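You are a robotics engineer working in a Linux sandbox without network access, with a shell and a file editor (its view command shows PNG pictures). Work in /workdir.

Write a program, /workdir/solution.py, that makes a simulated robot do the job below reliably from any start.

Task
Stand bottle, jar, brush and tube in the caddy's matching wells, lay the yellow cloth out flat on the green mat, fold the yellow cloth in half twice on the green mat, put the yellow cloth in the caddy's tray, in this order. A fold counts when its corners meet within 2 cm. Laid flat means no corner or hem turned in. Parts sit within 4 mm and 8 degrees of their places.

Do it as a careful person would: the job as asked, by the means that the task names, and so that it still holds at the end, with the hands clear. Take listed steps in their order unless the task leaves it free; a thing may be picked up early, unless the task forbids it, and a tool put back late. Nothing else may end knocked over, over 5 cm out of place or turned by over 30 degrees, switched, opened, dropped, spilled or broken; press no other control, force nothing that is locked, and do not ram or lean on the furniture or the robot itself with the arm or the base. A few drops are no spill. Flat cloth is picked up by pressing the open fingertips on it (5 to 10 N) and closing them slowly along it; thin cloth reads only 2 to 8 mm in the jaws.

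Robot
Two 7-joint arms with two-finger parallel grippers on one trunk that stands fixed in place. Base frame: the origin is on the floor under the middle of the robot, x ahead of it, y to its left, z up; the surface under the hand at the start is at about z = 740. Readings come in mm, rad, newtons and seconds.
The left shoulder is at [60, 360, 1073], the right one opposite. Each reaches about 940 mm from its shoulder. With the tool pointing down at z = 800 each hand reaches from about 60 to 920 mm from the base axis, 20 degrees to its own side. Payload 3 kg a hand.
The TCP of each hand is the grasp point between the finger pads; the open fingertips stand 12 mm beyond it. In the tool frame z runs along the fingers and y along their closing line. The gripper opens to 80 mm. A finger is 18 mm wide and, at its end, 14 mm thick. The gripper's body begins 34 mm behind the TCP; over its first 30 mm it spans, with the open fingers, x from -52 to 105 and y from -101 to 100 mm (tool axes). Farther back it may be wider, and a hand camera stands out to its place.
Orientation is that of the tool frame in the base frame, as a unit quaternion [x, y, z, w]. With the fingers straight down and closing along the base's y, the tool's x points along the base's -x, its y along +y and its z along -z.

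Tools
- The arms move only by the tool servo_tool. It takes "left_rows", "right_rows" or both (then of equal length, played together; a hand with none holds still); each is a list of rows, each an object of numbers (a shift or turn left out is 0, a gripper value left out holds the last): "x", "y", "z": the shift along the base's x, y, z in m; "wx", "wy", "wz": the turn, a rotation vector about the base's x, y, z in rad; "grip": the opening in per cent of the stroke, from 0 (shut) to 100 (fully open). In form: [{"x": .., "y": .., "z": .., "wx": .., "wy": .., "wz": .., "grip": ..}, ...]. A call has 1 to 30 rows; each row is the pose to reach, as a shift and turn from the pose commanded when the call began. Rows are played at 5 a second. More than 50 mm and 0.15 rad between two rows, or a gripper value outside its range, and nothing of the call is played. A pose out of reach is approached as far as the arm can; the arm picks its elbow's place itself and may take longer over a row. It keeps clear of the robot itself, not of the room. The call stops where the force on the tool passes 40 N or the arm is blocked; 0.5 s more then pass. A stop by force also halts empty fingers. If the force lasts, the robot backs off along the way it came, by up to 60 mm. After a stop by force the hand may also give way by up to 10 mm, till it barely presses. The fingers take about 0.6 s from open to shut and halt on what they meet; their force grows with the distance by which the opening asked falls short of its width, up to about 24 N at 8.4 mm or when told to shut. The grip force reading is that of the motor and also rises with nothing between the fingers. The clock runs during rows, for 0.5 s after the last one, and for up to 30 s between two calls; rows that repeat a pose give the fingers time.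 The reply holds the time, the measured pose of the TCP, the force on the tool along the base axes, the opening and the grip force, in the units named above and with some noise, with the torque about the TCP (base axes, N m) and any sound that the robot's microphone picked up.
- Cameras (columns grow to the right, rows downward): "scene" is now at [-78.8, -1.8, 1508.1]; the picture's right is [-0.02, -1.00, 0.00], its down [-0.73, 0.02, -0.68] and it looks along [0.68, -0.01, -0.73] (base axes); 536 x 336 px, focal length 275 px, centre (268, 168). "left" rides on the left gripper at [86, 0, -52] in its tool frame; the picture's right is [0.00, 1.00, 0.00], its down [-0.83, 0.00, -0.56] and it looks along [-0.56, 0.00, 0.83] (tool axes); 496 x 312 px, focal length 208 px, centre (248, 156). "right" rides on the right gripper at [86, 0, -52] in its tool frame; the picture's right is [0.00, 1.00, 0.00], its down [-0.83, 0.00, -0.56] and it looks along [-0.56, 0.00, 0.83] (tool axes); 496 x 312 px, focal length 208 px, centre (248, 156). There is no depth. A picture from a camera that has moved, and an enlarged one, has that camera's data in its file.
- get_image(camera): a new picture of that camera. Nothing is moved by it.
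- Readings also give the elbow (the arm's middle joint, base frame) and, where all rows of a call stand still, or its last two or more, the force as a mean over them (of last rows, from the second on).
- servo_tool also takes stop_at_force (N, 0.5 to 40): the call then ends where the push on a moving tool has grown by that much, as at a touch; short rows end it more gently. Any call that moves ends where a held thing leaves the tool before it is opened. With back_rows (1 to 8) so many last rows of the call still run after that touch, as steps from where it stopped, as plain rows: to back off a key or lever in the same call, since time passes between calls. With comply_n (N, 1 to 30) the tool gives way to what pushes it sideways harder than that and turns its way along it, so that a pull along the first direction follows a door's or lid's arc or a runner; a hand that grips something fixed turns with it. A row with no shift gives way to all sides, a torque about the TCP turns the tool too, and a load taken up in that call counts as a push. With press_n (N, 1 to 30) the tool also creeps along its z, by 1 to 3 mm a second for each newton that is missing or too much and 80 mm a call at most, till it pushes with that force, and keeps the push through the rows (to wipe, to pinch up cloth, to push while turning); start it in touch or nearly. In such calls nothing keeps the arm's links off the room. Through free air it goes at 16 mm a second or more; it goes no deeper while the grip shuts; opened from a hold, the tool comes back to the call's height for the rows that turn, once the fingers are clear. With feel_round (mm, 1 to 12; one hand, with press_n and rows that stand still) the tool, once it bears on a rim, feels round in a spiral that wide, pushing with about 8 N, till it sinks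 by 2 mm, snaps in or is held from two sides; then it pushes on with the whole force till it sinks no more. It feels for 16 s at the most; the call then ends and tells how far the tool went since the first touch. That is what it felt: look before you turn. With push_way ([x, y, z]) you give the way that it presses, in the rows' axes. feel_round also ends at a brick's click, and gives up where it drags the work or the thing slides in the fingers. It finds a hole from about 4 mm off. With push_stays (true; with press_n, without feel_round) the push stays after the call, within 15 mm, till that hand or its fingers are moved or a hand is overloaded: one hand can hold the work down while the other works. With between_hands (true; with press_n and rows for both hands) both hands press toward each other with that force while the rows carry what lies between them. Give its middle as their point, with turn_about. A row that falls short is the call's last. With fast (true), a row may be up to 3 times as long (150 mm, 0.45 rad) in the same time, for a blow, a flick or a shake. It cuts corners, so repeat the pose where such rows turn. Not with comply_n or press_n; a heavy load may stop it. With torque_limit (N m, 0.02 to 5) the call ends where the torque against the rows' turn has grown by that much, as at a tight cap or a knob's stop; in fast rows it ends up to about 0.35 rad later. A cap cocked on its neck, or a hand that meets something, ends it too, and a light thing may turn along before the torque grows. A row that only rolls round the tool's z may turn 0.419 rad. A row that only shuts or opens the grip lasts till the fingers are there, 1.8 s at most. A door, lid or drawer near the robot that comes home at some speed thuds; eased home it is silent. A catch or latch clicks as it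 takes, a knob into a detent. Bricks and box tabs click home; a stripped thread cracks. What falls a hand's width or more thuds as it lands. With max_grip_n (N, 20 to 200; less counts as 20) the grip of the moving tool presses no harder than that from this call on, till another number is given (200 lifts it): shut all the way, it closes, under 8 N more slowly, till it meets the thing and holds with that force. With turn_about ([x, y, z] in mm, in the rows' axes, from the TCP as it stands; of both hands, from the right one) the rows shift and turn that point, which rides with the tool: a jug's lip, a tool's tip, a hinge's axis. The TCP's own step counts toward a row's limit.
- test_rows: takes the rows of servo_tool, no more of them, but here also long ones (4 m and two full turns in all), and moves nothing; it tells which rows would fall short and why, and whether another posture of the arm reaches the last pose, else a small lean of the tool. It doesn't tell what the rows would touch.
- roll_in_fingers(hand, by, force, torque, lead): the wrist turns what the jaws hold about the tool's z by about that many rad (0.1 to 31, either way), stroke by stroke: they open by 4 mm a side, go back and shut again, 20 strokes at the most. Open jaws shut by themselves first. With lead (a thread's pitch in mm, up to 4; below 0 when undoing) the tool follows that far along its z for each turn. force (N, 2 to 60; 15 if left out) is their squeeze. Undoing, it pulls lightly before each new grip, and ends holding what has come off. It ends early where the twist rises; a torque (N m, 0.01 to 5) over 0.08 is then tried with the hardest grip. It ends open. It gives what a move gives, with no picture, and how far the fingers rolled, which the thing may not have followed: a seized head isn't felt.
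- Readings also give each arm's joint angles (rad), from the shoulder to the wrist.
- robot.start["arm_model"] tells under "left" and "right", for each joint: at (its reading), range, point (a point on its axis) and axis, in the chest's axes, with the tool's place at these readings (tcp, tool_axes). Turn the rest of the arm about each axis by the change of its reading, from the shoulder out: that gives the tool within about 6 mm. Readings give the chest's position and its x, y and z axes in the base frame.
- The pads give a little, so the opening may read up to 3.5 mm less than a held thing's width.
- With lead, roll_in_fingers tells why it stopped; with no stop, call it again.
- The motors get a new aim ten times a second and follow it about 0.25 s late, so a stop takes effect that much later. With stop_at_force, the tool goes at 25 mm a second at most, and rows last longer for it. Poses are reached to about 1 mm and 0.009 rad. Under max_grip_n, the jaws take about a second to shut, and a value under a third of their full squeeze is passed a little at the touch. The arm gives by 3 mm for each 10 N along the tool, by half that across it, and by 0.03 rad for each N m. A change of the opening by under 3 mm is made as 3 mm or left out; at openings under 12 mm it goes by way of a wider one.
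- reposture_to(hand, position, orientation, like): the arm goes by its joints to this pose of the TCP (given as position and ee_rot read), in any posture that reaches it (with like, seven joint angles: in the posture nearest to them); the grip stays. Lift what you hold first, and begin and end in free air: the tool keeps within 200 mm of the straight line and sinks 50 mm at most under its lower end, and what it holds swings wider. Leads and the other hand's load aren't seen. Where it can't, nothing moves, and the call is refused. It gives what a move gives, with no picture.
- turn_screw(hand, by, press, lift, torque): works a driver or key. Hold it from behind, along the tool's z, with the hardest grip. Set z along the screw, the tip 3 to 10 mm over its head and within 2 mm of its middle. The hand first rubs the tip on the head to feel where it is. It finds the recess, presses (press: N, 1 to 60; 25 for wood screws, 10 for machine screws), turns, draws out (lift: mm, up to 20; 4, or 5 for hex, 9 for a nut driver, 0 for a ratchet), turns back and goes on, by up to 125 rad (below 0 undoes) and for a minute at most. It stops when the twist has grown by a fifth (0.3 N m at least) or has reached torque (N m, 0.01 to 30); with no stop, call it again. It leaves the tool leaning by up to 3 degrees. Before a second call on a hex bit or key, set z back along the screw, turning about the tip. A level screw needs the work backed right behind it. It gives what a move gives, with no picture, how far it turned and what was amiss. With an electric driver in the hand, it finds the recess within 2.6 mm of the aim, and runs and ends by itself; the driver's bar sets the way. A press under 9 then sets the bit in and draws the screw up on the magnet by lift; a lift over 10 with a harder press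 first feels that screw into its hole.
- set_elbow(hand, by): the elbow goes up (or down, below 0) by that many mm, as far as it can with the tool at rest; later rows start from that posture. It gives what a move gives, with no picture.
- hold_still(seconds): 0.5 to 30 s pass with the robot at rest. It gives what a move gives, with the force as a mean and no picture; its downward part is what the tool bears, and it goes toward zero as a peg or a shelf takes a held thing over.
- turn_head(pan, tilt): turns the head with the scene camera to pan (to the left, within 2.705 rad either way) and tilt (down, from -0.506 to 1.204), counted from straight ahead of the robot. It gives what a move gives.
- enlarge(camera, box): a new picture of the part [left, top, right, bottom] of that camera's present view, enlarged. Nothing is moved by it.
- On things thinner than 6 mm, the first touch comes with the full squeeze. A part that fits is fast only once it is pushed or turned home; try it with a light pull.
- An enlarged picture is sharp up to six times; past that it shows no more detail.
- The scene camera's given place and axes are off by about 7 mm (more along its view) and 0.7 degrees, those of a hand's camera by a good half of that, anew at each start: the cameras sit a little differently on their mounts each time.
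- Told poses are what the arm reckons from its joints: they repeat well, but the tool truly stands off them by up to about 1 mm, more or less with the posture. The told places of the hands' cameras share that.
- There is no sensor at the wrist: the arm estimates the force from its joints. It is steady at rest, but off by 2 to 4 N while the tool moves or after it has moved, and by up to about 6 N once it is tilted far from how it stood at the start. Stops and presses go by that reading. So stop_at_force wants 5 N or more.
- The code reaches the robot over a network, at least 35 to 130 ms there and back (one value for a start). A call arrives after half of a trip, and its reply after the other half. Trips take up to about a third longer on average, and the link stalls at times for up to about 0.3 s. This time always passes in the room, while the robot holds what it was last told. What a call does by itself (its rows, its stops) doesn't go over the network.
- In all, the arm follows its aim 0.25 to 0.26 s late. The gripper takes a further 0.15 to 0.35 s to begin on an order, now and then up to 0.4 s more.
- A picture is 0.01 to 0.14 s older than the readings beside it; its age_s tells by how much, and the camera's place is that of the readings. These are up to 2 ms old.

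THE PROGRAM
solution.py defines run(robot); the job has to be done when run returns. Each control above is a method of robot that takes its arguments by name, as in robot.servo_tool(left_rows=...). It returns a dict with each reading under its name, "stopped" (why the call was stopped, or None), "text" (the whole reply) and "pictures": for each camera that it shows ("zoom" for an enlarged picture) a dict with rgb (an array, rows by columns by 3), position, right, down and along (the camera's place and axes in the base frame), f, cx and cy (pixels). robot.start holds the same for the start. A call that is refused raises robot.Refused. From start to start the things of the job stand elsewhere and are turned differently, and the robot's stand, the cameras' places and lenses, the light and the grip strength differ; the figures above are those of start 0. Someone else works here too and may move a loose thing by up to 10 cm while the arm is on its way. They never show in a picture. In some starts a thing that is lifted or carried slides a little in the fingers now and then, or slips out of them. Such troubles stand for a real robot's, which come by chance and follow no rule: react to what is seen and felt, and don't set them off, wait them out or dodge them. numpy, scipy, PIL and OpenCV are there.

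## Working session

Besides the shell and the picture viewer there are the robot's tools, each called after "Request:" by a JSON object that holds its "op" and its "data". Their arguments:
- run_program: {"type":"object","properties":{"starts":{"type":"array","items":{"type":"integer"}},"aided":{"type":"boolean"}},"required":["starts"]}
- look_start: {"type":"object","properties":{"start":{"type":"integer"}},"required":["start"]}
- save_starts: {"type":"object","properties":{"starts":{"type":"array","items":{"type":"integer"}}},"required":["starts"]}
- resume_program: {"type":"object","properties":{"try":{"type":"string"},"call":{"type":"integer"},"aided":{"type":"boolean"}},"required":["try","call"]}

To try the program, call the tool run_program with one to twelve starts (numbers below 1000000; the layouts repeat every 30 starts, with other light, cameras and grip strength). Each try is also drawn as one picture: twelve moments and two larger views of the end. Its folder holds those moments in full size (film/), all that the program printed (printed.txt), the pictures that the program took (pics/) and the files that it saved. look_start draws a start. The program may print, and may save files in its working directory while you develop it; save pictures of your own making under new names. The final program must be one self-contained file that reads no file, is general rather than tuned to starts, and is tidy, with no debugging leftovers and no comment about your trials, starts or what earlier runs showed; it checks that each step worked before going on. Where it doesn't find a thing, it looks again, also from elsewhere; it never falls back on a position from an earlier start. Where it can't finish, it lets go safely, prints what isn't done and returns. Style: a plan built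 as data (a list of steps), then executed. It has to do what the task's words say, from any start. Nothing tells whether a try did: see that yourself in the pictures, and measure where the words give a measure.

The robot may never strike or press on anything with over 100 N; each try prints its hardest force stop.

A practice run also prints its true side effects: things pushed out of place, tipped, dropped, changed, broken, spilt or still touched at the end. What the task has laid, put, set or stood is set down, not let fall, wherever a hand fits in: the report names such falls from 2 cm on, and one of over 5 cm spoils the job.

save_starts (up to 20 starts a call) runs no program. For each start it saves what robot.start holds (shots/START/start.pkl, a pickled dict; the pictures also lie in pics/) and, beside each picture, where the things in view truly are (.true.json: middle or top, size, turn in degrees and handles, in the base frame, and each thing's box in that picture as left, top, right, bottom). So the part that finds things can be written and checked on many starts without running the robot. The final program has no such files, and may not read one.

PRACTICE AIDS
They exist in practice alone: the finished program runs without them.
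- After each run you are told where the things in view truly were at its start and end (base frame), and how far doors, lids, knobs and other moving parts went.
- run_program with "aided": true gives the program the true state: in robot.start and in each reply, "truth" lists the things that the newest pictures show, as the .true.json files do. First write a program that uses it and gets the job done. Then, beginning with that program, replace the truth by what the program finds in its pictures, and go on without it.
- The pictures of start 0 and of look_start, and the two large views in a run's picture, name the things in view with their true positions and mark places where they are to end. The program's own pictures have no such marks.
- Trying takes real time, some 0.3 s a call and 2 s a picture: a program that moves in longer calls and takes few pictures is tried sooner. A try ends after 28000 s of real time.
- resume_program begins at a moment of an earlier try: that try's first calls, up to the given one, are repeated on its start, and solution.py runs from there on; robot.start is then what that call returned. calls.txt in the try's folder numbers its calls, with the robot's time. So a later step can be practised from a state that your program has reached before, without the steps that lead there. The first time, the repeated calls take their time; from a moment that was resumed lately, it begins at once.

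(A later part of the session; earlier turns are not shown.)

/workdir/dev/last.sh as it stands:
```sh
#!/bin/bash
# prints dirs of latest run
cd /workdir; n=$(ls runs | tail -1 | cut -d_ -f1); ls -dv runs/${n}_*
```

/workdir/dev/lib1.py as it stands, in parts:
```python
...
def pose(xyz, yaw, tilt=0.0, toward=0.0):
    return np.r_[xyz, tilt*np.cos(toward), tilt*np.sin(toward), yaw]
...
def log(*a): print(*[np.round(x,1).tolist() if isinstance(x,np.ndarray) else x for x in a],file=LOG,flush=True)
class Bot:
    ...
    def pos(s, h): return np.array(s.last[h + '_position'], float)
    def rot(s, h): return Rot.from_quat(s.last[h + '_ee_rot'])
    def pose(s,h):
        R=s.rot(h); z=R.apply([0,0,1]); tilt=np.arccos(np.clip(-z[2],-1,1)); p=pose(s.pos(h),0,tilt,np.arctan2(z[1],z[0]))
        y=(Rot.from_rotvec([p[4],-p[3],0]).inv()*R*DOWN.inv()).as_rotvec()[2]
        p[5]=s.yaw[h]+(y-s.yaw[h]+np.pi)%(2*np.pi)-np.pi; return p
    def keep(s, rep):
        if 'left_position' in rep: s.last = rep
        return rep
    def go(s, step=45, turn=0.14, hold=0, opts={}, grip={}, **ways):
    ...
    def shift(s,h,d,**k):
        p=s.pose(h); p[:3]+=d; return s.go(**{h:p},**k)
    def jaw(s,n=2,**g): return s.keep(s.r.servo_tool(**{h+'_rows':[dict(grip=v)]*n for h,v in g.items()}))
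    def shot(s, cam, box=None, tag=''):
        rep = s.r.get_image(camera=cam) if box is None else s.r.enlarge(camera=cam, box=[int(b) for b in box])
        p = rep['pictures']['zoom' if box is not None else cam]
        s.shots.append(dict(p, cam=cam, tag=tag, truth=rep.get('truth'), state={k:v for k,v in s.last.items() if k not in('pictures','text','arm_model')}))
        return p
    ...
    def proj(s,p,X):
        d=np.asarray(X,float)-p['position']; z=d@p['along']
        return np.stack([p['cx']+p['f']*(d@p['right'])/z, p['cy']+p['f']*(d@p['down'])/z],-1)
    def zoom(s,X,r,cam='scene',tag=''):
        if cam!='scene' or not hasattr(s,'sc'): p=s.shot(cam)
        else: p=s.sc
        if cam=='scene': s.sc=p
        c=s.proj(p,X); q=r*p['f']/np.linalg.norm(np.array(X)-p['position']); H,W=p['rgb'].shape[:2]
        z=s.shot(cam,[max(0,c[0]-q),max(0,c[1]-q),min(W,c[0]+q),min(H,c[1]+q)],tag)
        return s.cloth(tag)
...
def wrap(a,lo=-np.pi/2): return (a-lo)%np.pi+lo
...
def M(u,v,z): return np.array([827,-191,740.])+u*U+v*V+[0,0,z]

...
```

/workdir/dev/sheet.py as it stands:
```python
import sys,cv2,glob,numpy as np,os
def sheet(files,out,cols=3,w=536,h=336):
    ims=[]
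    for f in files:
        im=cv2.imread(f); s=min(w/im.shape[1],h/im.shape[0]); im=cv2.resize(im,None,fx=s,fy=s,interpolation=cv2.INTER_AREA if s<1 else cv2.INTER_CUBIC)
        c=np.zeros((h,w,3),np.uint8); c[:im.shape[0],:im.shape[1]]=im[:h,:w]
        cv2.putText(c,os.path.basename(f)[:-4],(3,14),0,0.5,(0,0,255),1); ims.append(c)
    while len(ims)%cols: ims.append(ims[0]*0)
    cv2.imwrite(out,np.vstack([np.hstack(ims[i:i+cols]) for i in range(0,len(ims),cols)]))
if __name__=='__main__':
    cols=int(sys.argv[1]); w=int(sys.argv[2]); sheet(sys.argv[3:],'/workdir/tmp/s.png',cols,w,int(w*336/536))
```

View /workdir/tmp/s.png

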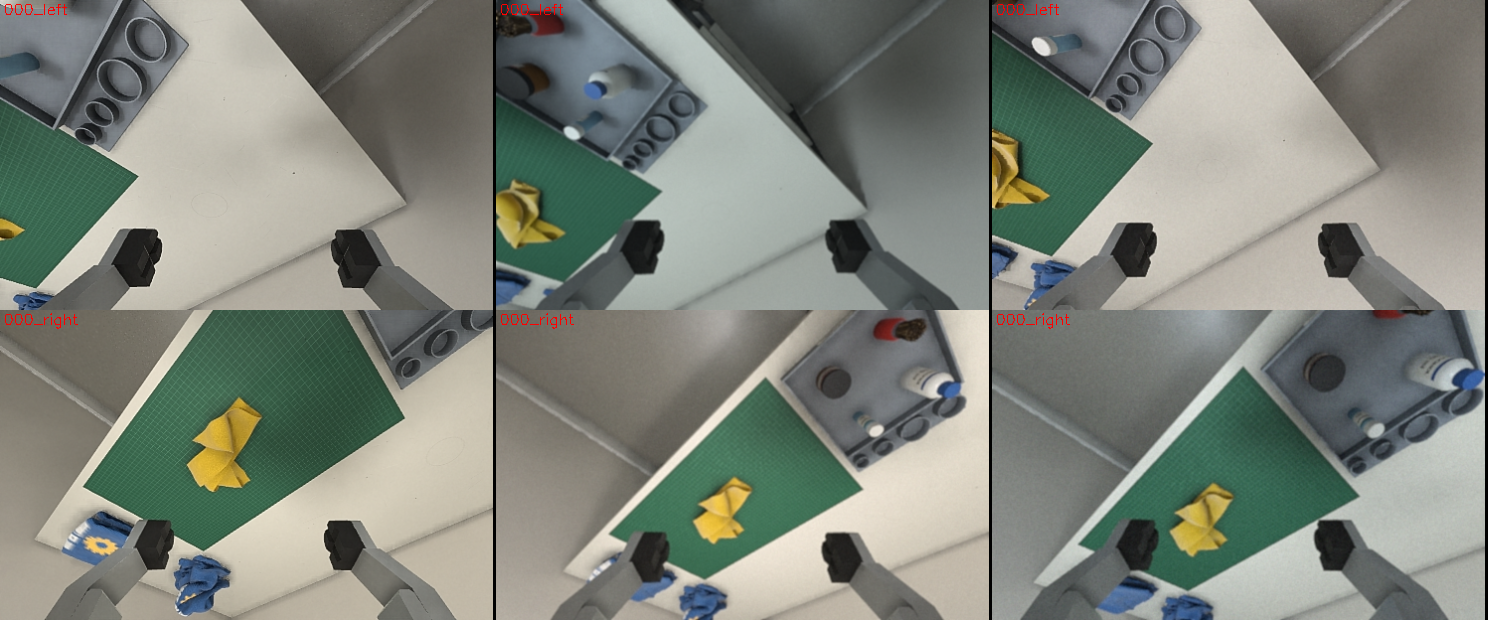

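```bash
cd /workdir; cat > dev/pads.py <<'E'
import pickle,numpy as np,cv2
from scipy.spatial.transform import Rotation as Rot
np.set_printoptions(precision=2,suppress=True,linewidth=160)
def pads(p):
    im=cv2.GaussianBlur(p['rgb'].astype(np.float32).max(2),(0,0),.7); out=[]
    for x0,x1 in((95,200),(296,400)):
        r=im[190:305,x0:x1]; lo=np.percentile(r,5); 
        m=(r<lo*1.3+22).astype(np.uint8); m=cv2.morphologyEx(m,cv2.MORPH_OPEN,np.ones((3,3)))
        n,l,st,c=cv2.connectedComponentsWithStats(m); k=1+np.argmax(st[1:,4]); out.append([c[k,0]+x0+.5,c[k,1]+190.5,st[k,4],lo])
    return np.array(out)
if __name__=='__main__':
  for h in('left','right'):
    R=[]
    for i in range(30):
        s=pickle.load(open(f'shots/{i}/start.pkl','rb')); p=s['pictures'][h]
        T=Rot.from_quat(s[h+'_ee_rot']).inv(); c=T.apply(np.array(p['position'])-s[h+'_position']); ax=T.apply(np.array([p['right'],p['down'],p['along']]))
        q=pads(p); d=np.array([(q[:,0]-p['cx'])/p['f'],(q[:,1]-p['cy'])/p['f'],[1,1]]).T@ax
        t=94/np.linalg.norm(d[0]/(d[0]@ax[2])-d[1]/(d[1]@ax[2])); X=c+t*d
        R.append(X.mean(0))
        if i<12: print(h,i,c,ax[2],round(p['f'],1),q.ravel(),X.mean(0),X[1]-X[0])
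    print(np.mean(R,0),np.median(R,0),np.std(R,0))
E
python dev/pads.py
```

```text
left 0 [ 85.7   -0.53 -52.6 ] [-0.56  0.    0.83] 208.2 [ 139.45  258.91 2022.     30.79  356.71  259.87 2049.     29.61] [-2.01 -0.42 -3.33] [-0.3  94.02 -0.33]
left 1 [ 87.3  -0.2 -52.5] [-0.56 -0.    0.83] 208.2 [ 147.94  248.09 1619.     24.19  353.65  247.11 1671.     24.33] [-0.78  0.97  2.73] [ 0.33 94.01  0.34]
left 2 [ 87.     0.4  -52.17] [-0.56 -0.    0.83] 208.2 [ 144.08  250.78 1727.     33.24  349.55  251.31 1731.     36.92] [-2.57 -0.2   2.09] [-0.22 94.01 -0.07]
left 3 [ 87.1    0.4  -52.23] [-0.56  0.    0.83] 208.2 [ 147.19  246.31 1608.     27.99  348.9   244.84 1582.     31.02] [-1.99  0.36  4.51] [ 0.41 94.    0.23]
left 4 [ 86.81   0.5  -52.43] [-0.56 -0.    0.83] 208.2 [ 142.6   250.89 1711.     37.39  352.64  252.07 1728.     37.77] [-0.96  0.36  0.52] [-0.35 94.   -0.22]
left 5 [ 85.6   0.3 -52.3] [-0.56  0.    0.83] 208.2 [ 149.86  249.84 1465.     29.72  337.94  250.17 1425.     31.4 ] [-11.77  -1.76   7.31] [-0.19 94.   -0.14]
left 6 [ 86.9    0.4  -52.37] [-0.56 -0.    0.83] 208.2 [ 151.46  261.43 1859.     28.41  367.54  261.04 2079.     30.94] [-1.88  5.35 -3.17] [ 0.12 94.01  0.12]
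left 7 [ 85.7   0.1 -52.4] [-0.56  0.    0.83] 208.2 [ 150.63  246.26 1559.     30.16  349.96  245.96 1589.     32.06] [-4.6   1.2   4.97] [ 0.12 94.    0.04]
left 8 [ 86.6   -0.07 -52.4 ] [-0.56 -0.    0.83] 208.2 [ 137.13  251.22 1994.     25.99  351.91  251.46 1952.     26.48] [ 0.83 -1.71 -0.58] [-0.19 94.   -0.03]
left 9 [ 85.8  -0.1 -52.5] [-0.56 -0.    0.83] 208.2 [ 137.3   257.63 1930.     34.28  349.78  256.76 1843.     33.26] [-3.04 -2.15 -1.55] [ 0.35 94.    0.42]
left 10 [ 86.01  -0.73 -52.23] [-0.56 -0.    0.83] 208.2 [ 142.53  259.89 1820.     26.78  358.09  260.15 1884.     25.54] [-2.52  0.2  -2.59] [-0.13 94.    0.02]
left 11 [ 86.3   -0.82 -52.63] [-0.56  0.    0.83] 208.2 [ 141.89  243.29 1677.     29.32  344.07  243.34 1600.     27.52] [-1.78 -3.02  4.49] [ 0.07 94.01 -0.09]
[-2.9  -0.05  2.34] [-2.44  0.19  1.59] [3.28 2.29 4.19]
right 0 [ 86.2  -0.8 -51.2] [-0.56  0.    0.83] 208.2 [ 144.27  247.08 2122.     28.75  363.32  244.74 2094.     28.93] [4.07 1.94 0.99] [ 0.96 94.    0.33]
right 1 [ 87.3    1.   -51.07] [-0.56 -0.    0.83] 208.2 [ 146.68  247.61 1533.     33.31  338.53  246.78 1441.     33.22] [-6.98 -1.7   8.2 ] [ 0.31 94.    0.28]
right 2 [ 86.9    1.13 -51.1 ] [-0.56 -0.    0.83] 208.2 [ 149.44  250.56 1819.     29.4   351.87  248.43 1654.     30.28] [-3.41  2.39  4.4 ] [ 0.93 94.01  0.7 ]
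right 3 [ 86.5   1.2 -51.1] [-0.56 -0.    0.83] 208.2 [ 156.77  235.12 1426.     39.27  345.51  236.11 1453.     37.88] [-4.57  2.65 12.38] [-0.55 93.99 -0.3 ]
right 4 [ 85.8   0.6 -51.4] [-0.56 -0.    0.83] 208.2 [ 156.19  248.16 1434.     36.37  347.77  248.69 1414.     34.79] [-9.16  2.55  7.52] [-0.17 93.99 -0.08]
right 5 [ 85.5  -0.5 -50.9] [-0.56  0.    0.83] 208.2 [ 147.62  235.6  1558.     29.6   344.05  235.97 1461.     29.7 ] [-2.13 -1.46  9.99] [-0.08 94.01 -0.13]
right 6 [ 86.3    1.   -51.43] [-0.56 -0.    0.83] 208.2 [ 142.94  243.01 1712.     34.7   342.6   242.41 1540.     36.23] [-2.61 -1.66  6.58] [ 0.11 93.99  0.28]
right 7 [ 86.   -1.  -51.1] [-0.56  0.    0.83] 208.2 [ 147.89  255.6  1985.     37.6   362.58  257.45 2018.     36.94] [-1.57  2.17 -0.35] [-0.69 93.99 -0.49]
right 8 [ 86.8   0.  -51.6] [-0.56 -0.    0.83] 208.2 [ 127.13  258.56 2345.     35.72  353.75  259.18 2162.     34.86] [ 2.95 -3.22 -4.24] [-0.35 93.98 -0.22]
right 9 [ 86.   -0.8 -51.3] [-0.56 -0.    0.83] 208.2 [ 149.07  252.57 1761.     36.32  354.51  252.8  1770.     36.12] [-4.14  0.88  2.61] [-0.05 94.    0.09]
right 10 [ 86.8   -0.43 -51.23] [-0.56 -0.    0.83] 208.2 [ 135.3   264.51 2230.     34.03  365.81  264.36 2242.     33.47] [ 2.53  0.49 -5.84] [-0.02 93.99  0.12]
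right 11 [ 87.  -1. -51.] [-0.56  0.    0.83] 208.2 [ 150.19  261.26 1786.     35.28  360.17  261.5  1825.     33.61] [-4.47  2.29 -0.54] [-0.04 94.   -0.12]
[-4.03  0.81  4.91] [-4.08  1.2   5.21] [4.03 1.97 5.28]
```

```bash
cd /workdir
cat > dev/lib2.py <<'E'
def pad_error(b,h):
    p=b.shot(h); im=cv2.GaussianBlur(p['rgb'].astype(np.float32).max(2),(0,0),.7); q=[]
    for x0,x1 in((95,200),(296,400)):
        r=im[190:305,x0:x1]; m=cv2.morphologyEx((r<np.percentile(r,5)*1.3+22).astype(np.uint8),cv2.MORPH_OPEN,np.ones((3,3)))
        n,l,st,c=cv2.connectedComponentsWithStats(m); k=1+np.argmax(st[1:,4]); q.append([c[k,0]+x0+.5,c[k,1]+190.5])
    q=np.array(q); T=b.rot(h).inv(); c=T.apply(np.array(p['position'])-b.pos(h)); ax=T.apply(np.array([p['right'],p['down'],p['along']]))
    d=np.array([(q[:,0]-p['cx'])/p['f'],(q[:,1]-p['cy'])/p['f'],[1,1]]).T@ax
    X=c+94/np.linalg.norm(d[0]-d[1])*d
    if not hasattr(b,'err'): b.err={}
    b.err[h]=np.array([-3.5,.2,3.6])-X.mean(0); log('err',h,b.err[h])
def view(b,h,box=None):
    p=dict(b.shot(h,box)); p['position']=np.array(p['position'])+b.rot(h).apply(b.err[h]); return p
def yellow(rgb):
    r,g,bl=np.moveaxis(rgb.astype(np.float32),-1,0); return ((r-bl)/(r+g+bl+20)>.18)&(r>.95*g)
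def ortho(b,p,c,half,z=741.5,res=1.):
    g=np.arange(-half,half,res)+res/2; X=np.r_[c[:2],z]+g[None,:,None]*U-g[:,None,None]*V
    uv=b.proj(p,X).astype(np.float32)-.5
    return cv2.remap(p['rgb'],uv[...,0],uv[...,1],cv2.INTER_LINEAR)
def edge_along(b,p,X,n,z=741.5):
    t=np.arange(-50,60,.5); uv=b.proj(p,np.r_[X[:2],z]+t[:,None]*n).astype(np.float32)-.5
    m=yellow(cv2.remap(p['rgb'],uv[None,:,0],uv[None,:,1],cv2.INTER_LINEAR))[0]
    return np.r_[X[:2],z]+t[np.nonzero(m)[0].max()]*n
def rolled(xyz,yaw,roll,n):
    return pose(xyz,yaw,roll,np.arctan2(n[1],n[0]))
def rows(b,h,gs,d=(0,0,0),**k):
    b.keep(b.r.servo_tool(**{h+'_rows':[dict(grip=float(g),**dict(zip('xyz',np.array(d)*(i+1)/len(gs)/1000))) for i,g in enumerate(gs)]},**k)); b.st(h,'%d>%d'%(gs[0],gs[-1]))
E
cat dev/lib1.py dev/lib2.py > solution.py; cat >> solution.py <<'E'
K=[0]
def save(im): K[0]+=1; cv2.imwrite('v%02d.png'%K[0],im[...,::-1])
def trial(b,h,X,n,op,e,roll=0,slide=0,force=7):
    log('---',op,e,roll,slide,force)
    yaw=wrap(np.arctan2(n[1],n[0])-np.pi/2,-1.2); g=op/.8
    b.go(**{h:[pose([*b.pos(h)[:2],800],yaw),pose([*X[:2],800],yaw)]},grip={h:g},hold=1)
    p=view(b,h); E=edge_along(b,p,X,n); save(ortho(b,p,E,80,res=.4))
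    c=E-(e+op/2)*n
    b.go(**{h:rolled([*c[:2],762],yaw,roll,n)},step=15)
    rows(b,h,[g]*4,press_n=force); save(b.shot(h,(148,170,348,300))['rgb'])
    rows(b,h,np.linspace(g,0,9)[1:],slide*n,press_n=force); save(b.shot(h,(148,170,348,300))['rgb'])
    z=b.pos(h)[2]
    b.shift(h,[0,0,25],step=8,hold=1); b.st(h,'up'); save(b.shot(h,(148,170,348,300))['rgb'])
    b.shift(h,[0,0,-22],step=8)
    rows(b,h,[0]*3,press_n=force); rows(b,h,np.linspace(0,g,9)[1:],-slide*n,press_n=force)
    b.go(**{h:pose([*X[:2],800],yaw)},hold=1); save(ortho(b,view(b,h),E,80,res=.4))
def run(robot):
    b=Bot(robot); pad_error(b,'right')
    b.go(right=pose(M(-200,45,100),-.785))
    trial(b,'right',M(-270,48,0),V,30,-3)
    trial(b,'right',M(-180,48,0),V,30,5)
    trial(b,'right',M(-90,45,0),V,24,-4,-.05,-12)
    trial(b,'right',M(0,-20,0),U,20,-3)
    trial(b,'right',M(-5,-100,0),U,30,-4,-.05,0)
    b.go(right=pose([550,-450,1000],0))
    b.zoom(M(-150,-20,0),260)
E
```

```text
(no output)
```

Request:
{"op": "resume_program", "data": {"try": "011_start0", "call": 47, "aided": true}}

```text
start 0: the program ran to its end; ended at 191 s after 75 calls; force stops 0; side effects: none; picture: runs/013_start0/film.png
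truly, at the start (base frame, mm): alcohol bottle middle [477.0, 152.0, 788.0], turned -45.0 degrees; flux jar middle [481.0, 7.0, 765.0], turned -45.0 degrees; dusting brush middle [407.0, 74.0, 783.0], turned -45.0 degrees; swab tube middle [548.0, 81.0, 778.0], turned -45.0 degrees; yellow cloth middle [819.0, -204.0, 758.0], its own corners [[892.0, -138.0, 741.0], [866.0, -225.0, 741.0], [788.0, -258.0, 744.0], [729.0, -131.0, 741.0]], 21% lying open; caddy's tray top [481.0, 78.0, 744.0], turned -45.0 degrees; cleaning caddy middle [506.0, 103.0, 751.0], turned -45.0 degrees
truly, at the end (base frame, mm): alcohol bottle middle [477.0, 152.0, 788.0], turned -45.0 degrees; flux jar middle [481.0, 7.0, 765.0], turned -45.0 degrees; dusting brush middle [407.0, 74.0, 783.0], turned -45.0 degrees; swab tube middle [548.0, 81.0, 778.0], turned -45.0 degrees; yellow cloth middle [691.0, -135.0, 742.0], its own corners [[528.0, -88.0, 749.0], [750.0, -269.0, 743.0], [896.0, -138.0, 741.0], [684.0, 59.0, 750.0]], 84% lying open; green mat top [827.0, -191.0, 740.0], turned -45.0 degrees; caddy's tray top [481.0, 78.0, 744.0], turned -45.0 degrees; cleaning caddy middle [506.0, 103.0, 751.0], turned -45.0 degrees
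```

```bash
cd /workdir; d=$(dev/last.sh); cat $d/log.txt; python dev/sheet.py 5 330 $d/v*.png
```

```text
err right [65.9, -1.4, -48.1]
--- 30 -3 0 0 7
37>37 right 90.2 [668.7, 32.0, 753.8] F [-1.3, -1.2, 4.8] w 31.6 g 0.2 
32>0 right 97.6 [668.9, 31.9, 753.8] F [-1.1, -0.9, 7.0] w 2.6 g 12.0 
up right 99.2 [667.8, 31.4, 773.1] F [-2.3, 0.4, -1.9] w 2.4 g 11.2 
0>0 right 101.6 [669.0, 32.1, 753.9] F [-1.7, 0.1, 6.6] w 2.4 g 12.1 
4>37 right 103.9 [669.0, 32.4, 754.0] F [-0.2, 0.4, 6.5] w 29.8 g 0.1 
--- 30 5 0 0 7
37>37 right 109.1 [730.2, -33.4, 753.9] F [-2.0, -1.9, 5.1] w 30.2 g 0.0 
32>0 right 116.8 [730.0, -33.7, 753.8] F [-2.1, -0.2, 7.0] w 2.8 g 10.5 
up right 118.4 [729.7, -34.1, 774.9] F [-1.8, -1.8, -1.3] w 2.8 g 10.2 
0>0 right 120.9 [729.9, -33.9, 753.7] F [-3.5, -1.9, 6.2] w 2.8 g 9.7 
4>37 right 123.9 [730.1, -33.2, 753.4] F [-1.4, -1.4, 7.7] w 30.0 g 0.1 
--- 24 -4 -0.05 -12 7
SHORT right 13.1 0.01 [810.7, -80.0, 762.0, -0.0, -0.0, -0.8] [0.365, 1.477, -0.03, 0.403, 0.017, 1.295, 1.145]
30>30 right 129.2 [804.3, -85.1, 759.5] F [-2.1, 0.4, -0.7] w 24.0 g 0.0 
26>0 right 131.5 [796.8, -92.9, 753.8] F [0.9, 1.6, 8.2] w 0.0 g 1.6 
up right 133.2 [796.5, -93.8, 774.1] F [0.2, 0.4, -0.7] w 0.0 g 1.6 
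0>0 right 135.6 [795.8, -94.0, 754.2] F [-3.7, 0.6, 7.8] w 0.0 g 1.6 
3>30 right 137.8 [804.7, -86.2, 754.6] F [-2.6, -2.5, 6.6] w 23.6 g 0.3 
--- 20 -3 0 0 7
25>25 right 145.6 [800.7, -191.8, 754.0] F [-2.7, -1.4, 4.0] w 19.8 g 0.0 
21>0 right 154.6 [801.2, -192.0, 754.0] F [-2.1, 0.1, 7.4] w 1.8 g 0.0 
up right 156.2 [799.7, -192.2, 774.3] F [-0.9, -1.3, -0.4] w 0.0 g 18.5 
0>0 right 158.6 [800.6, -192.4, 753.9] F [-2.6, -1.8, 7.4] w 0.0 g 19.1 
3>25 right 162.2 [800.9, -191.5, 754.1] F [-2.2, 0.3, 6.8] w 20.0 g 0.0 
--- 30 -4 -0.05 0 7
37>37 right 167.3 [749.6, -253.8, 753.5] F [-6.2, -2.5, 7.6] w 29.8 g 0.0 
32>0 right 175.7 [750.6, -253.2, 753.7] F [-2.3, -2.3, 8.1] w 3.6 g 2.8 
STOPPED stopped in row 4 (right hand): the held thing left the tool; the commanded pose is now the measured one
SHORT right 7.3 0.0 [750.6, -253.2, 778.7, -0.0, 0.0, 0.8] [-0.044, 0.901, 0.229, 1.52, -0.201, 0.775, -0.532]
up right 177.0 [749.1, -253.5, 771.6] F [-2.1, -0.6, -2.8] w 0.0 g 18.7 stopped in row 4 (right hand): the held thing left the tool; the commanded pose is now the measured one
0>0 right 179.3 [750.5, -253.3, 754.1] F [-1.9, -0.7, 6.4] w 0.0 g 19.2 
4>37 right 186.3 [750.1, -252.4, 754.9] F [-1.1, -0.8, 6.8] w 29.6 g 0.0 
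 190.5 [[528, -88, 749], [750, -269, 743], [896, -138, 741], [684, 59, 750]] 0.84 757.0
```

View /workdir/tmp/s.png

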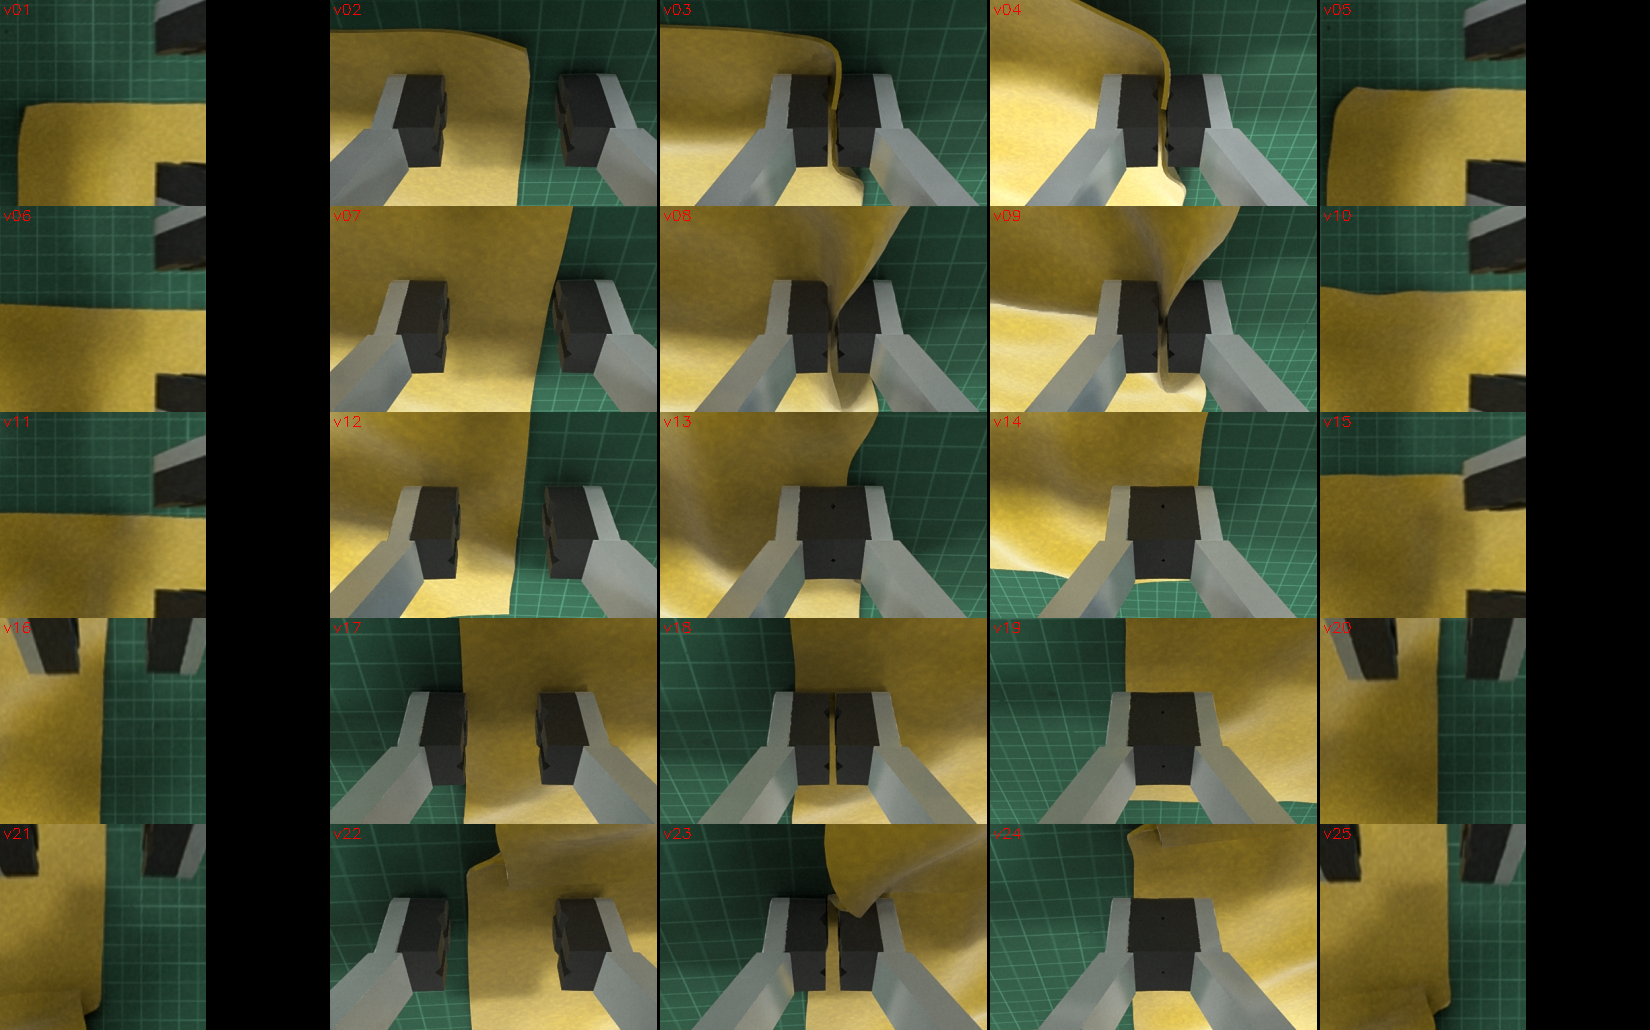

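```bash
cd /workdir
cat dev/lib1.py dev/lib2.py > solution.py; cat >> solution.py <<'E'
K=[0]
def save(im): K[0]+=1; cv2.imwrite('v%02d.png'%K[0],im[...,::-1])
def trial(b,h,X,n,op,e,mode,force=7):
    log('---',op,e,mode,force)
    yaw=wrap(np.arctan2(n[1],n[0])-np.pi/2,-1.2); g=op/.8
    b.go(**{h:[pose([*b.pos(h)[:2],800],yaw),pose([*X[:2],800],yaw)]},grip={h:g},hold=1)
    p=view(b,h); E=edge_along(b,p,X,n)
    c=E-(e+op/2)*n
    b.go(**{h:pose([*c[:2],758],yaw)},step=15)
    rows(b,h,[g]*3,press_n=force); save(b.shot(h,(148,170,348,300))['rgb'])
    if mode=='max': rows(b,h,[0],press_n=force,max_grip_n=20)
    if mode=='max30': rows(b,h,[0],press_n=force,max_grip_n=30)
    if mode=='re':
        rows(b,h,[0],press_n=force,max_grip_n=200); rows(b,h,[0],max_grip_n=22)
    if mode=='ease':
        rows(b,h,np.linspace(g,16,4)[1:],press_n=force,max_grip_n=200); b.shift(h,[0,0,2.5]); b.st(h); rows(b,h,[0])
    if mode=='move':
        rows(b,h,np.r_[np.linspace(g,16,4)[1:],0,0],[1,1,0],press_n=force,max_grip_n=200)
    b.shift(h,[0,0,25],step=8,hold=1); b.st(h,'up'); save(b.shot(h,(148,170,348,300))['rgb'])
    rows(b,h,[0],max_grip_n=21)
    b.shift(h,[0,0,-22],step=8)
    rows(b,h,[0]*2,press_n=force); rows(b,h,[g/2,g],press_n=force)
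    b.go(**{h:pose([*X[:2],800],yaw)},hold=1); save(b.shot(h,(98,100,398,300))['rgb'])
def run(robot):
    b=Bot(robot); b.jaw(right=100); pad_error(b,'right')
    b.go(right=pose(M(-200,45,100),-.785))
    trial(b,'right',M(-270,48,0),V,32,6,'max')
    trial(b,'right',M(-190,48,0),V,32,6,'re')
    trial(b,'right',M(-120,45,0),V,32,6,'ease')
    trial(b,'right',M(0,-50,0),U,32,6,'move')
    trial(b,'right',M(-290,-20,0),-U,32,6,'max30')
    trial(b,'right',M(-230,48,0),V,26,6,'max')
    trial(b,'right',M(-160,48,0),V,40,6,'max',5)
    trial(b,'right',M(0,-30,0),U,32,6,'max',10)
    b.go(right=pose([550,-450,1000],0))
    b.zoom(M(-150,-20,0),260)
E
```

```text
(no output)
```

Request:
{"op": "resume_program", "data": {"try": "011_start0", "call": 47, "aided": true}}

```text
start 0: the program ran to its end; ended at 215 s after 121 calls; force stops 0; side effects: none; picture: runs/014_start0/film.png
truly, at the start (base frame, mm): alcohol bottle middle [477.0, 152.0, 788.0], turned -45.0 degrees; flux jar middle [481.0, 7.0, 765.0], turned -45.0 degrees; dusting brush middle [407.0, 74.0, 783.0], turned -45.0 degrees; swab tube middle [548.0, 81.0, 778.0], turned -45.0 degrees; yellow cloth middle [819.0, -204.0, 758.0], its own corners [[892.0, -138.0, 741.0], [866.0, -225.0, 741.0], [788.0, -258.0, 744.0], [729.0, -131.0, 741.0]], 21% lying open; caddy's tray top [481.0, 78.0, 744.0], turned -45.0 degrees; cleaning caddy middle [506.0, 103.0, 751.0], turned -45.0 degrees
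truly, at the end (base frame, mm): alcohol bottle middle [477.0, 152.0, 788.0], turned -45.0 degrees; flux jar middle [481.0, 7.0, 765.0], turned -45.0 degrees; dusting brush middle [407.0, 74.0, 783.0], turned -45.0 degrees; swab tube middle [548.0, 81.0, 778.0], turned -46.0 degrees; yellow cloth middle [697.0, -98.0, 743.0], its own corners [[536.0, -57.0, 750.0], [765.0, -227.0, 743.0], [895.0, -97.0, 741.0], [682.0, 100.0, 744.0]], 81% lying open; green mat top [827.0, -191.0, 740.0], turned -45.0 degrees; caddy's tray top [481.0, 78.0, 744.0], turned -45.0 degrees; cleaning caddy middle [506.0, 103.0, 751.0], turned -45.0 degrees
```

```bash
cd /workdir; d=$(dev/last.sh); cat $d/log.txt | cut -c1-110; python dev/sheet.py 6 280 $d/v*.png
```

```text
err right [-4.7, -3.5, -0.7]
--- 32 6 max 7
40>40 right 92.9 [658.2, 21.4, 754.0] F [-2.4, -2.2, 6.7] w 32.2 g 0.0 
0>0 right 94.8 [658.5, 21.4, 754.1] F [-2.0, -2.3, 7.1] w 0.0 g 11.7 
up right 96.3 [657.4, 21.3, 776.1] F [-1.6, -1.9, -1.3] w 0.0 g 11.7 
0>0 right 97.1 [657.4, 21.3, 776.0] F [-1.6, -1.9, -1.1] w 0.0 g 11.4 
0>0 right 99.2 [658.5, 21.4, 754.0] F [-3.7, -1.4, 7.0] w 0.0 g 11.4 
20>40 right 100.6 [658.5, 21.5, 754.0] F [-4.4, -1.8, 7.3] w 31.2 g 0.0 
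--- 32 6 re 7
40>40 right 105.3 [719.5, -30.1, 753.9] F [-2.0, -0.6, 8.0] w 32.0 g 0.1 
0>0 right 111.0 [719.7, -30.1, 753.9] F [-0.4, -1.0, 6.6] w 5.0 g 2.3 
0>0 right 111.7 [719.7, -30.1, 753.9] F [-0.4, -1.1, 6.9] w 5.0 g 3.2 
up right 113.3 [718.2, -30.6, 773.5] F [-0.9, -1.1, -0.1] w 1.6 g 24.0 
0>0 right 114.1 [718.1, -30.6, 773.3] F [-0.9, -1.1, -0.1] w 1.6 g 23.2 
0>0 right 116.2 [719.3, -30.0, 754.9] F [-2.8, -1.5, 6.7] w 1.6 g 24.0 
20>40 right 117.4 [718.9, -30.4, 754.5] F [-1.4, -2.0, 6.8] w 31.6 g 0.0 
--- 32 6 ease 7
40>40 right 122.4 [779.7, -68.5, 754.1] F [-2.4, -1.5, 6.6] w 31.6 g 0.1 
32>16 right 123.9 [779.8, -68.4, 754.1] F [-3.5, -1.9, 6.9] w 12.8 g 3.7 
 right 124.6 [779.6, -68.6, 754.2] F [-2.6, -1.5, 3.8] w 12.4 g 2.9 
0>0 right 125.8 [779.5, -68.7, 754.3] F [-2.8, 0.0, 3.0] w 1.8 g 24.1 
up right 127.3 [778.2, -68.6, 776.2] F [-2.5, -0.7, -2.2] w 1.8 g 24.1 
0>0 right 128.2 [778.2, -68.7, 776.2] F [-2.5, -0.7, -2.1] w 1.8 g 24.5 
0>0 right 130.3 [779.7, -68.5, 754.0] F [-2.3, -1.2, 6.1] w 1.8 g 23.7 
20>40 right 131.6 [780.5, -68.4, 753.9] F [-3.1, -1.0, 7.1] w 31.2 g 0.1 
--- 32 6 move 7
40>40 right 139.4 [765.3, -198.3, 754.0] F [-1.1, -0.5, 6.7] w 31.6 g 0.1 
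32>0 right 142.2 [766.5, -197.8, 753.9] F [-0.8, -1.7, 8.2] w 7.6 g 21.4 
up right 143.8 [764.7, -197.5, 774.3] F [-2.1, -1.0, -2.3] w 7.2 g 20.4 
0>0 right 144.6 [764.6, -197.5, 774.2] F [-2.1, -0.9, -2.2] w 7.2 g 20.2 
0>0 right 146.7 [765.9, -197.3, 754.0] F [-3.0, -0.4, 7.3] w 7.2 g 20.1 
20>40 right 148.3 [765.5, -196.5, 753.8] F [-2.5, 0.9, 7.0] w 31.2 g 0.1 
--- 32 6 max30 7
40>40 right 154.3 [615.7, -6.2, 753.9] F [-1.2, -1.4, 6.3] w 31.8 g 0.4 
0>0 right 159.9 [616.0, -6.3, 754.1] F [0.1, -1.7, 7.2] w 2.8 g 5.6 
up right 161.5 [614.3, -7.4, 774.4] F [-0.8, -0.4, -0.1] w 2.0 g 3.9 
0>0 right 162.8 [614.8, -7.3, 774.6] F [-1.2, -0.3, -0.5] w 1.6 g 23.9 
0>0 right 164.9 [615.2, -6.5, 754.1] F [-0.4, 0.8, 6.4] w 1.6 g 24.5 
20>40 right 166.3 [616.0, -6.7, 753.9] F [-1.0, -0.5, 6.1] w 31.6 g 0.0 
--- 26 6 max 7
32>32 right 173.9 [712.7, 19.8, 753.9] F [-1.6, -1.8, 6.2] w 26.4 g 0.0 
0>0 right 175.5 [712.8, 19.9, 754.0] F [-1.2, -1.2, 4.9] w 2.2 g 24.2 
up right 177.1 [712.2, 19.1, 774.8] F [-1.5, -0.8, -2.3] w 2.2 g 24.2 
0>0 right 177.9 [712.1, 19.1, 774.6] F [-1.5, -0.8, -2.3] w 2.2 g 23.8 
0>0 right 180.0 [712.8, 19.9, 753.9] F [-2.3, -0.9, 6.4] w 2.2 g 24.4 
16>32 right 181.2 [712.9, 19.8, 754.0] F [-2.9, -1.8, 6.3] w 25.6 g 0.0 
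--- 40 6 max 5
50>50 right 186.3 [763.4, -28.2, 754.1] F [-0.4, -1.9, 3.3] w 40.0 g 0.0 
0>0 right 188.5 [763.9, -28.0, 754.1] F [-3.3, -1.8, 5.5] w 2.2 g 24.0 
up right 190.1 [763.0, -28.4, 776.2] F [-0.6, -1.5, -1.6] w 2.2 g 23.8 
0>0 right 190.9 [763.1, -28.3, 776.2] F [-0.4, -1.5, -1.6] w 2.2 g 24.0 
0>0 right 193.0 [763.8, -28.0, 753.8] F [-2.4, -1.6, 4.4] w 2.2 g 23.9 
25>50 right 194.4 [763.9, -28.1, 753.7] F [-2.0, -1.2, 5.0] w 39.6 g 0.0 
--- 32 6 max 10
40>40 right 202.7 [775.8, -179.5, 753.9] F [-3.5, -2.3, 9.6] w 32.2 g 0.1 
0>0 right 204.7 [775.9, -179.2, 753.9] F [-2.2, -1.5, 10.8] w 2.2 g 23.6 
SHORT right 7.5 0.01 [775.9, -179.2, 778.9, 0.0, 0.0, 0.8] [0.12, 0.998, 0.171, 1.321, -0.194, 0.836, -0.449]
up right 206.3 [773.8, -180.3, 771.8] F [-1.5, -1.6, -0.3] w 2.0 g 24.2 
0>0 right 207.1 [773.8, -180.3, 771.6] F [-1.6, -1.5, -0.3] w 2.0 g 24.5 
0>0 right 209.2 [775.2, -179.9, 754.2] F [-3.9, -1.7, 10.2] w 2.0 g 24.4 
20>40 right 210.8 [775.6, -178.5, 753.8] F [-2.9, -0.7, 9.4] w 30.6 g 0.1 
SHORT right 6.3 0.01 [805.8, -212.2, 800.0, 0.0, 0.0, 0.8] [0.082, 1.045, 0.168, 1.164, -0.178, 0.956, -0.51]
 214.5 [[536, -57, 750], [765, -227, 743], [895, -97, 741], [682, 100, 744]] 0.81 757.0
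```

View /workdir/tmp/s.png

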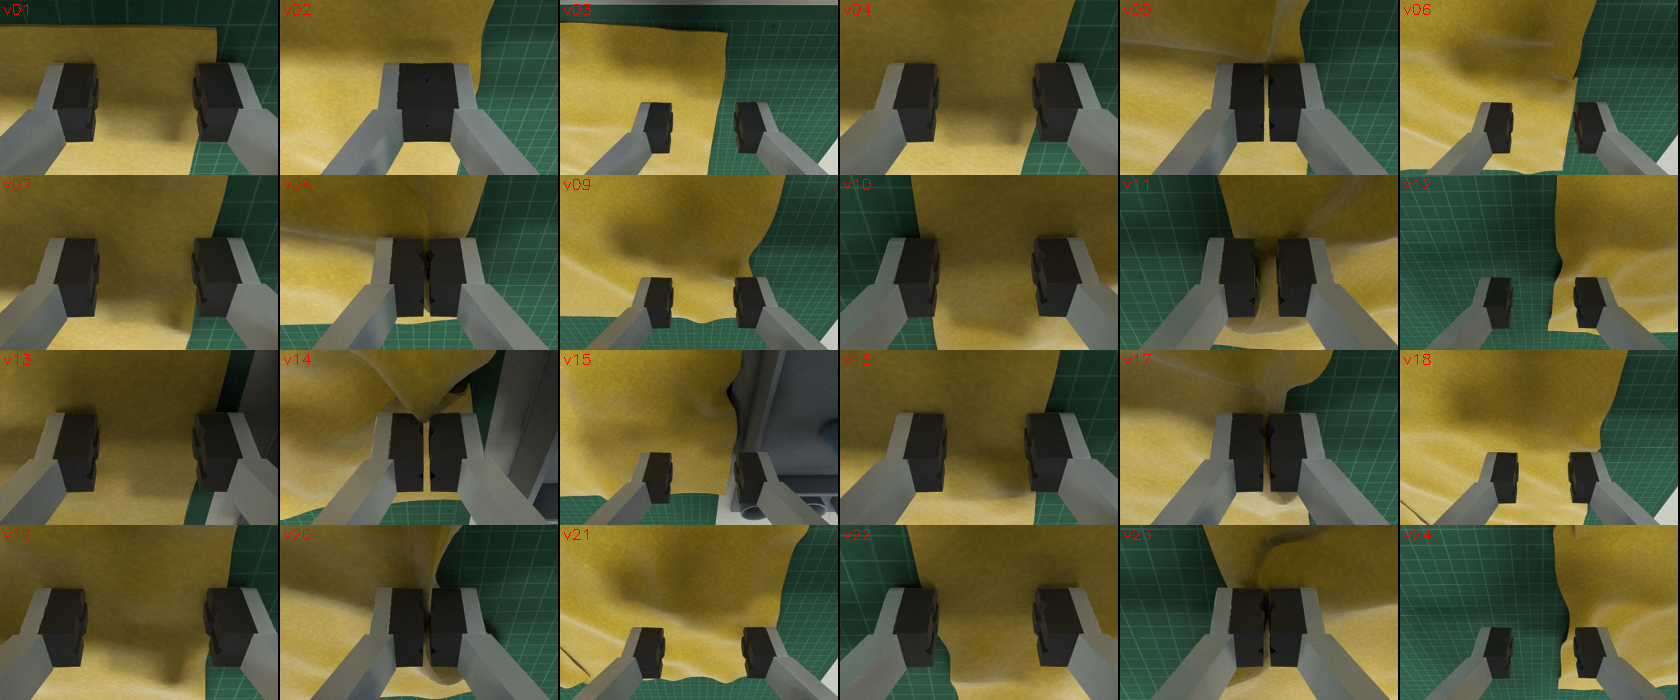

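```bash
cd /workdir
python - <<'E'
import pickle,numpy as np,cv2
S=pickle.load(open('runs/003_start0/shots.pkl','rb'))
C=np.array([[892.0, -138.0, 741.0], [866.0, -225.0, 741.0], [788.0, -258.0, 744.0], [729.0, -131.0, 741.0]])
ims=[]
for i,p in enumerate(S):
    d=C-p['position']; z=d@p['along']; uv=np.stack([p['cx']+p['f']*(d@p['right'])/z, p['cy']+p['f']*(d@p['down'])/z],-1)
    print(i,p['cam'],p['tag'],np.round(p['position']),round(p['f']),np.ptp(uv,axis=0).round())
    if np.ptp(uv,axis=0).max()>110 and (uv>0).all() and (uv[:,0]<500).all() and (uv[:,1]<320).all():
        im=cv2.resize(p['rgb'][...,::-1],None,fx=1.5,fy=1.5,interpolation=cv2.INTER_CUBIC)
        for k,q in enumerate(uv*1.5): cv2.circle(im,tuple(int(x) for x in q),3,(0,0,255),-1); cv2.putText(im,str(k),tuple(int(x)+4 for x in q),0,.6,(0,0,255),2)
        cv2.imwrite(f'tmp/h{i}.png',im); ims.append(i)
print(ims)
E
python dev/sheet.py 2 800 tmp/h*.png
```

```text
0 left  [ 363.  130. 1026.] 208 [75. 59.]
1 right  [ 713. -206. 1004.] 208 [101. 114.]
2 right  [ 713. -206. 1005.] 325 [157. 178.]
3 left  [ 363.  130. 1026.] 416 [150. 119.]
4 left  [ 363.  130. 1026.] 208 [75. 59.]
5 scene  [ -78.    0. 1510.] 275 [31. 25.]
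6 scene  [ -78.    0. 1510.] 769 [86. 71.]
7 scene  [ -78.    0. 1510.] 1678 [187. 154.]
[1, 2, 7]
```

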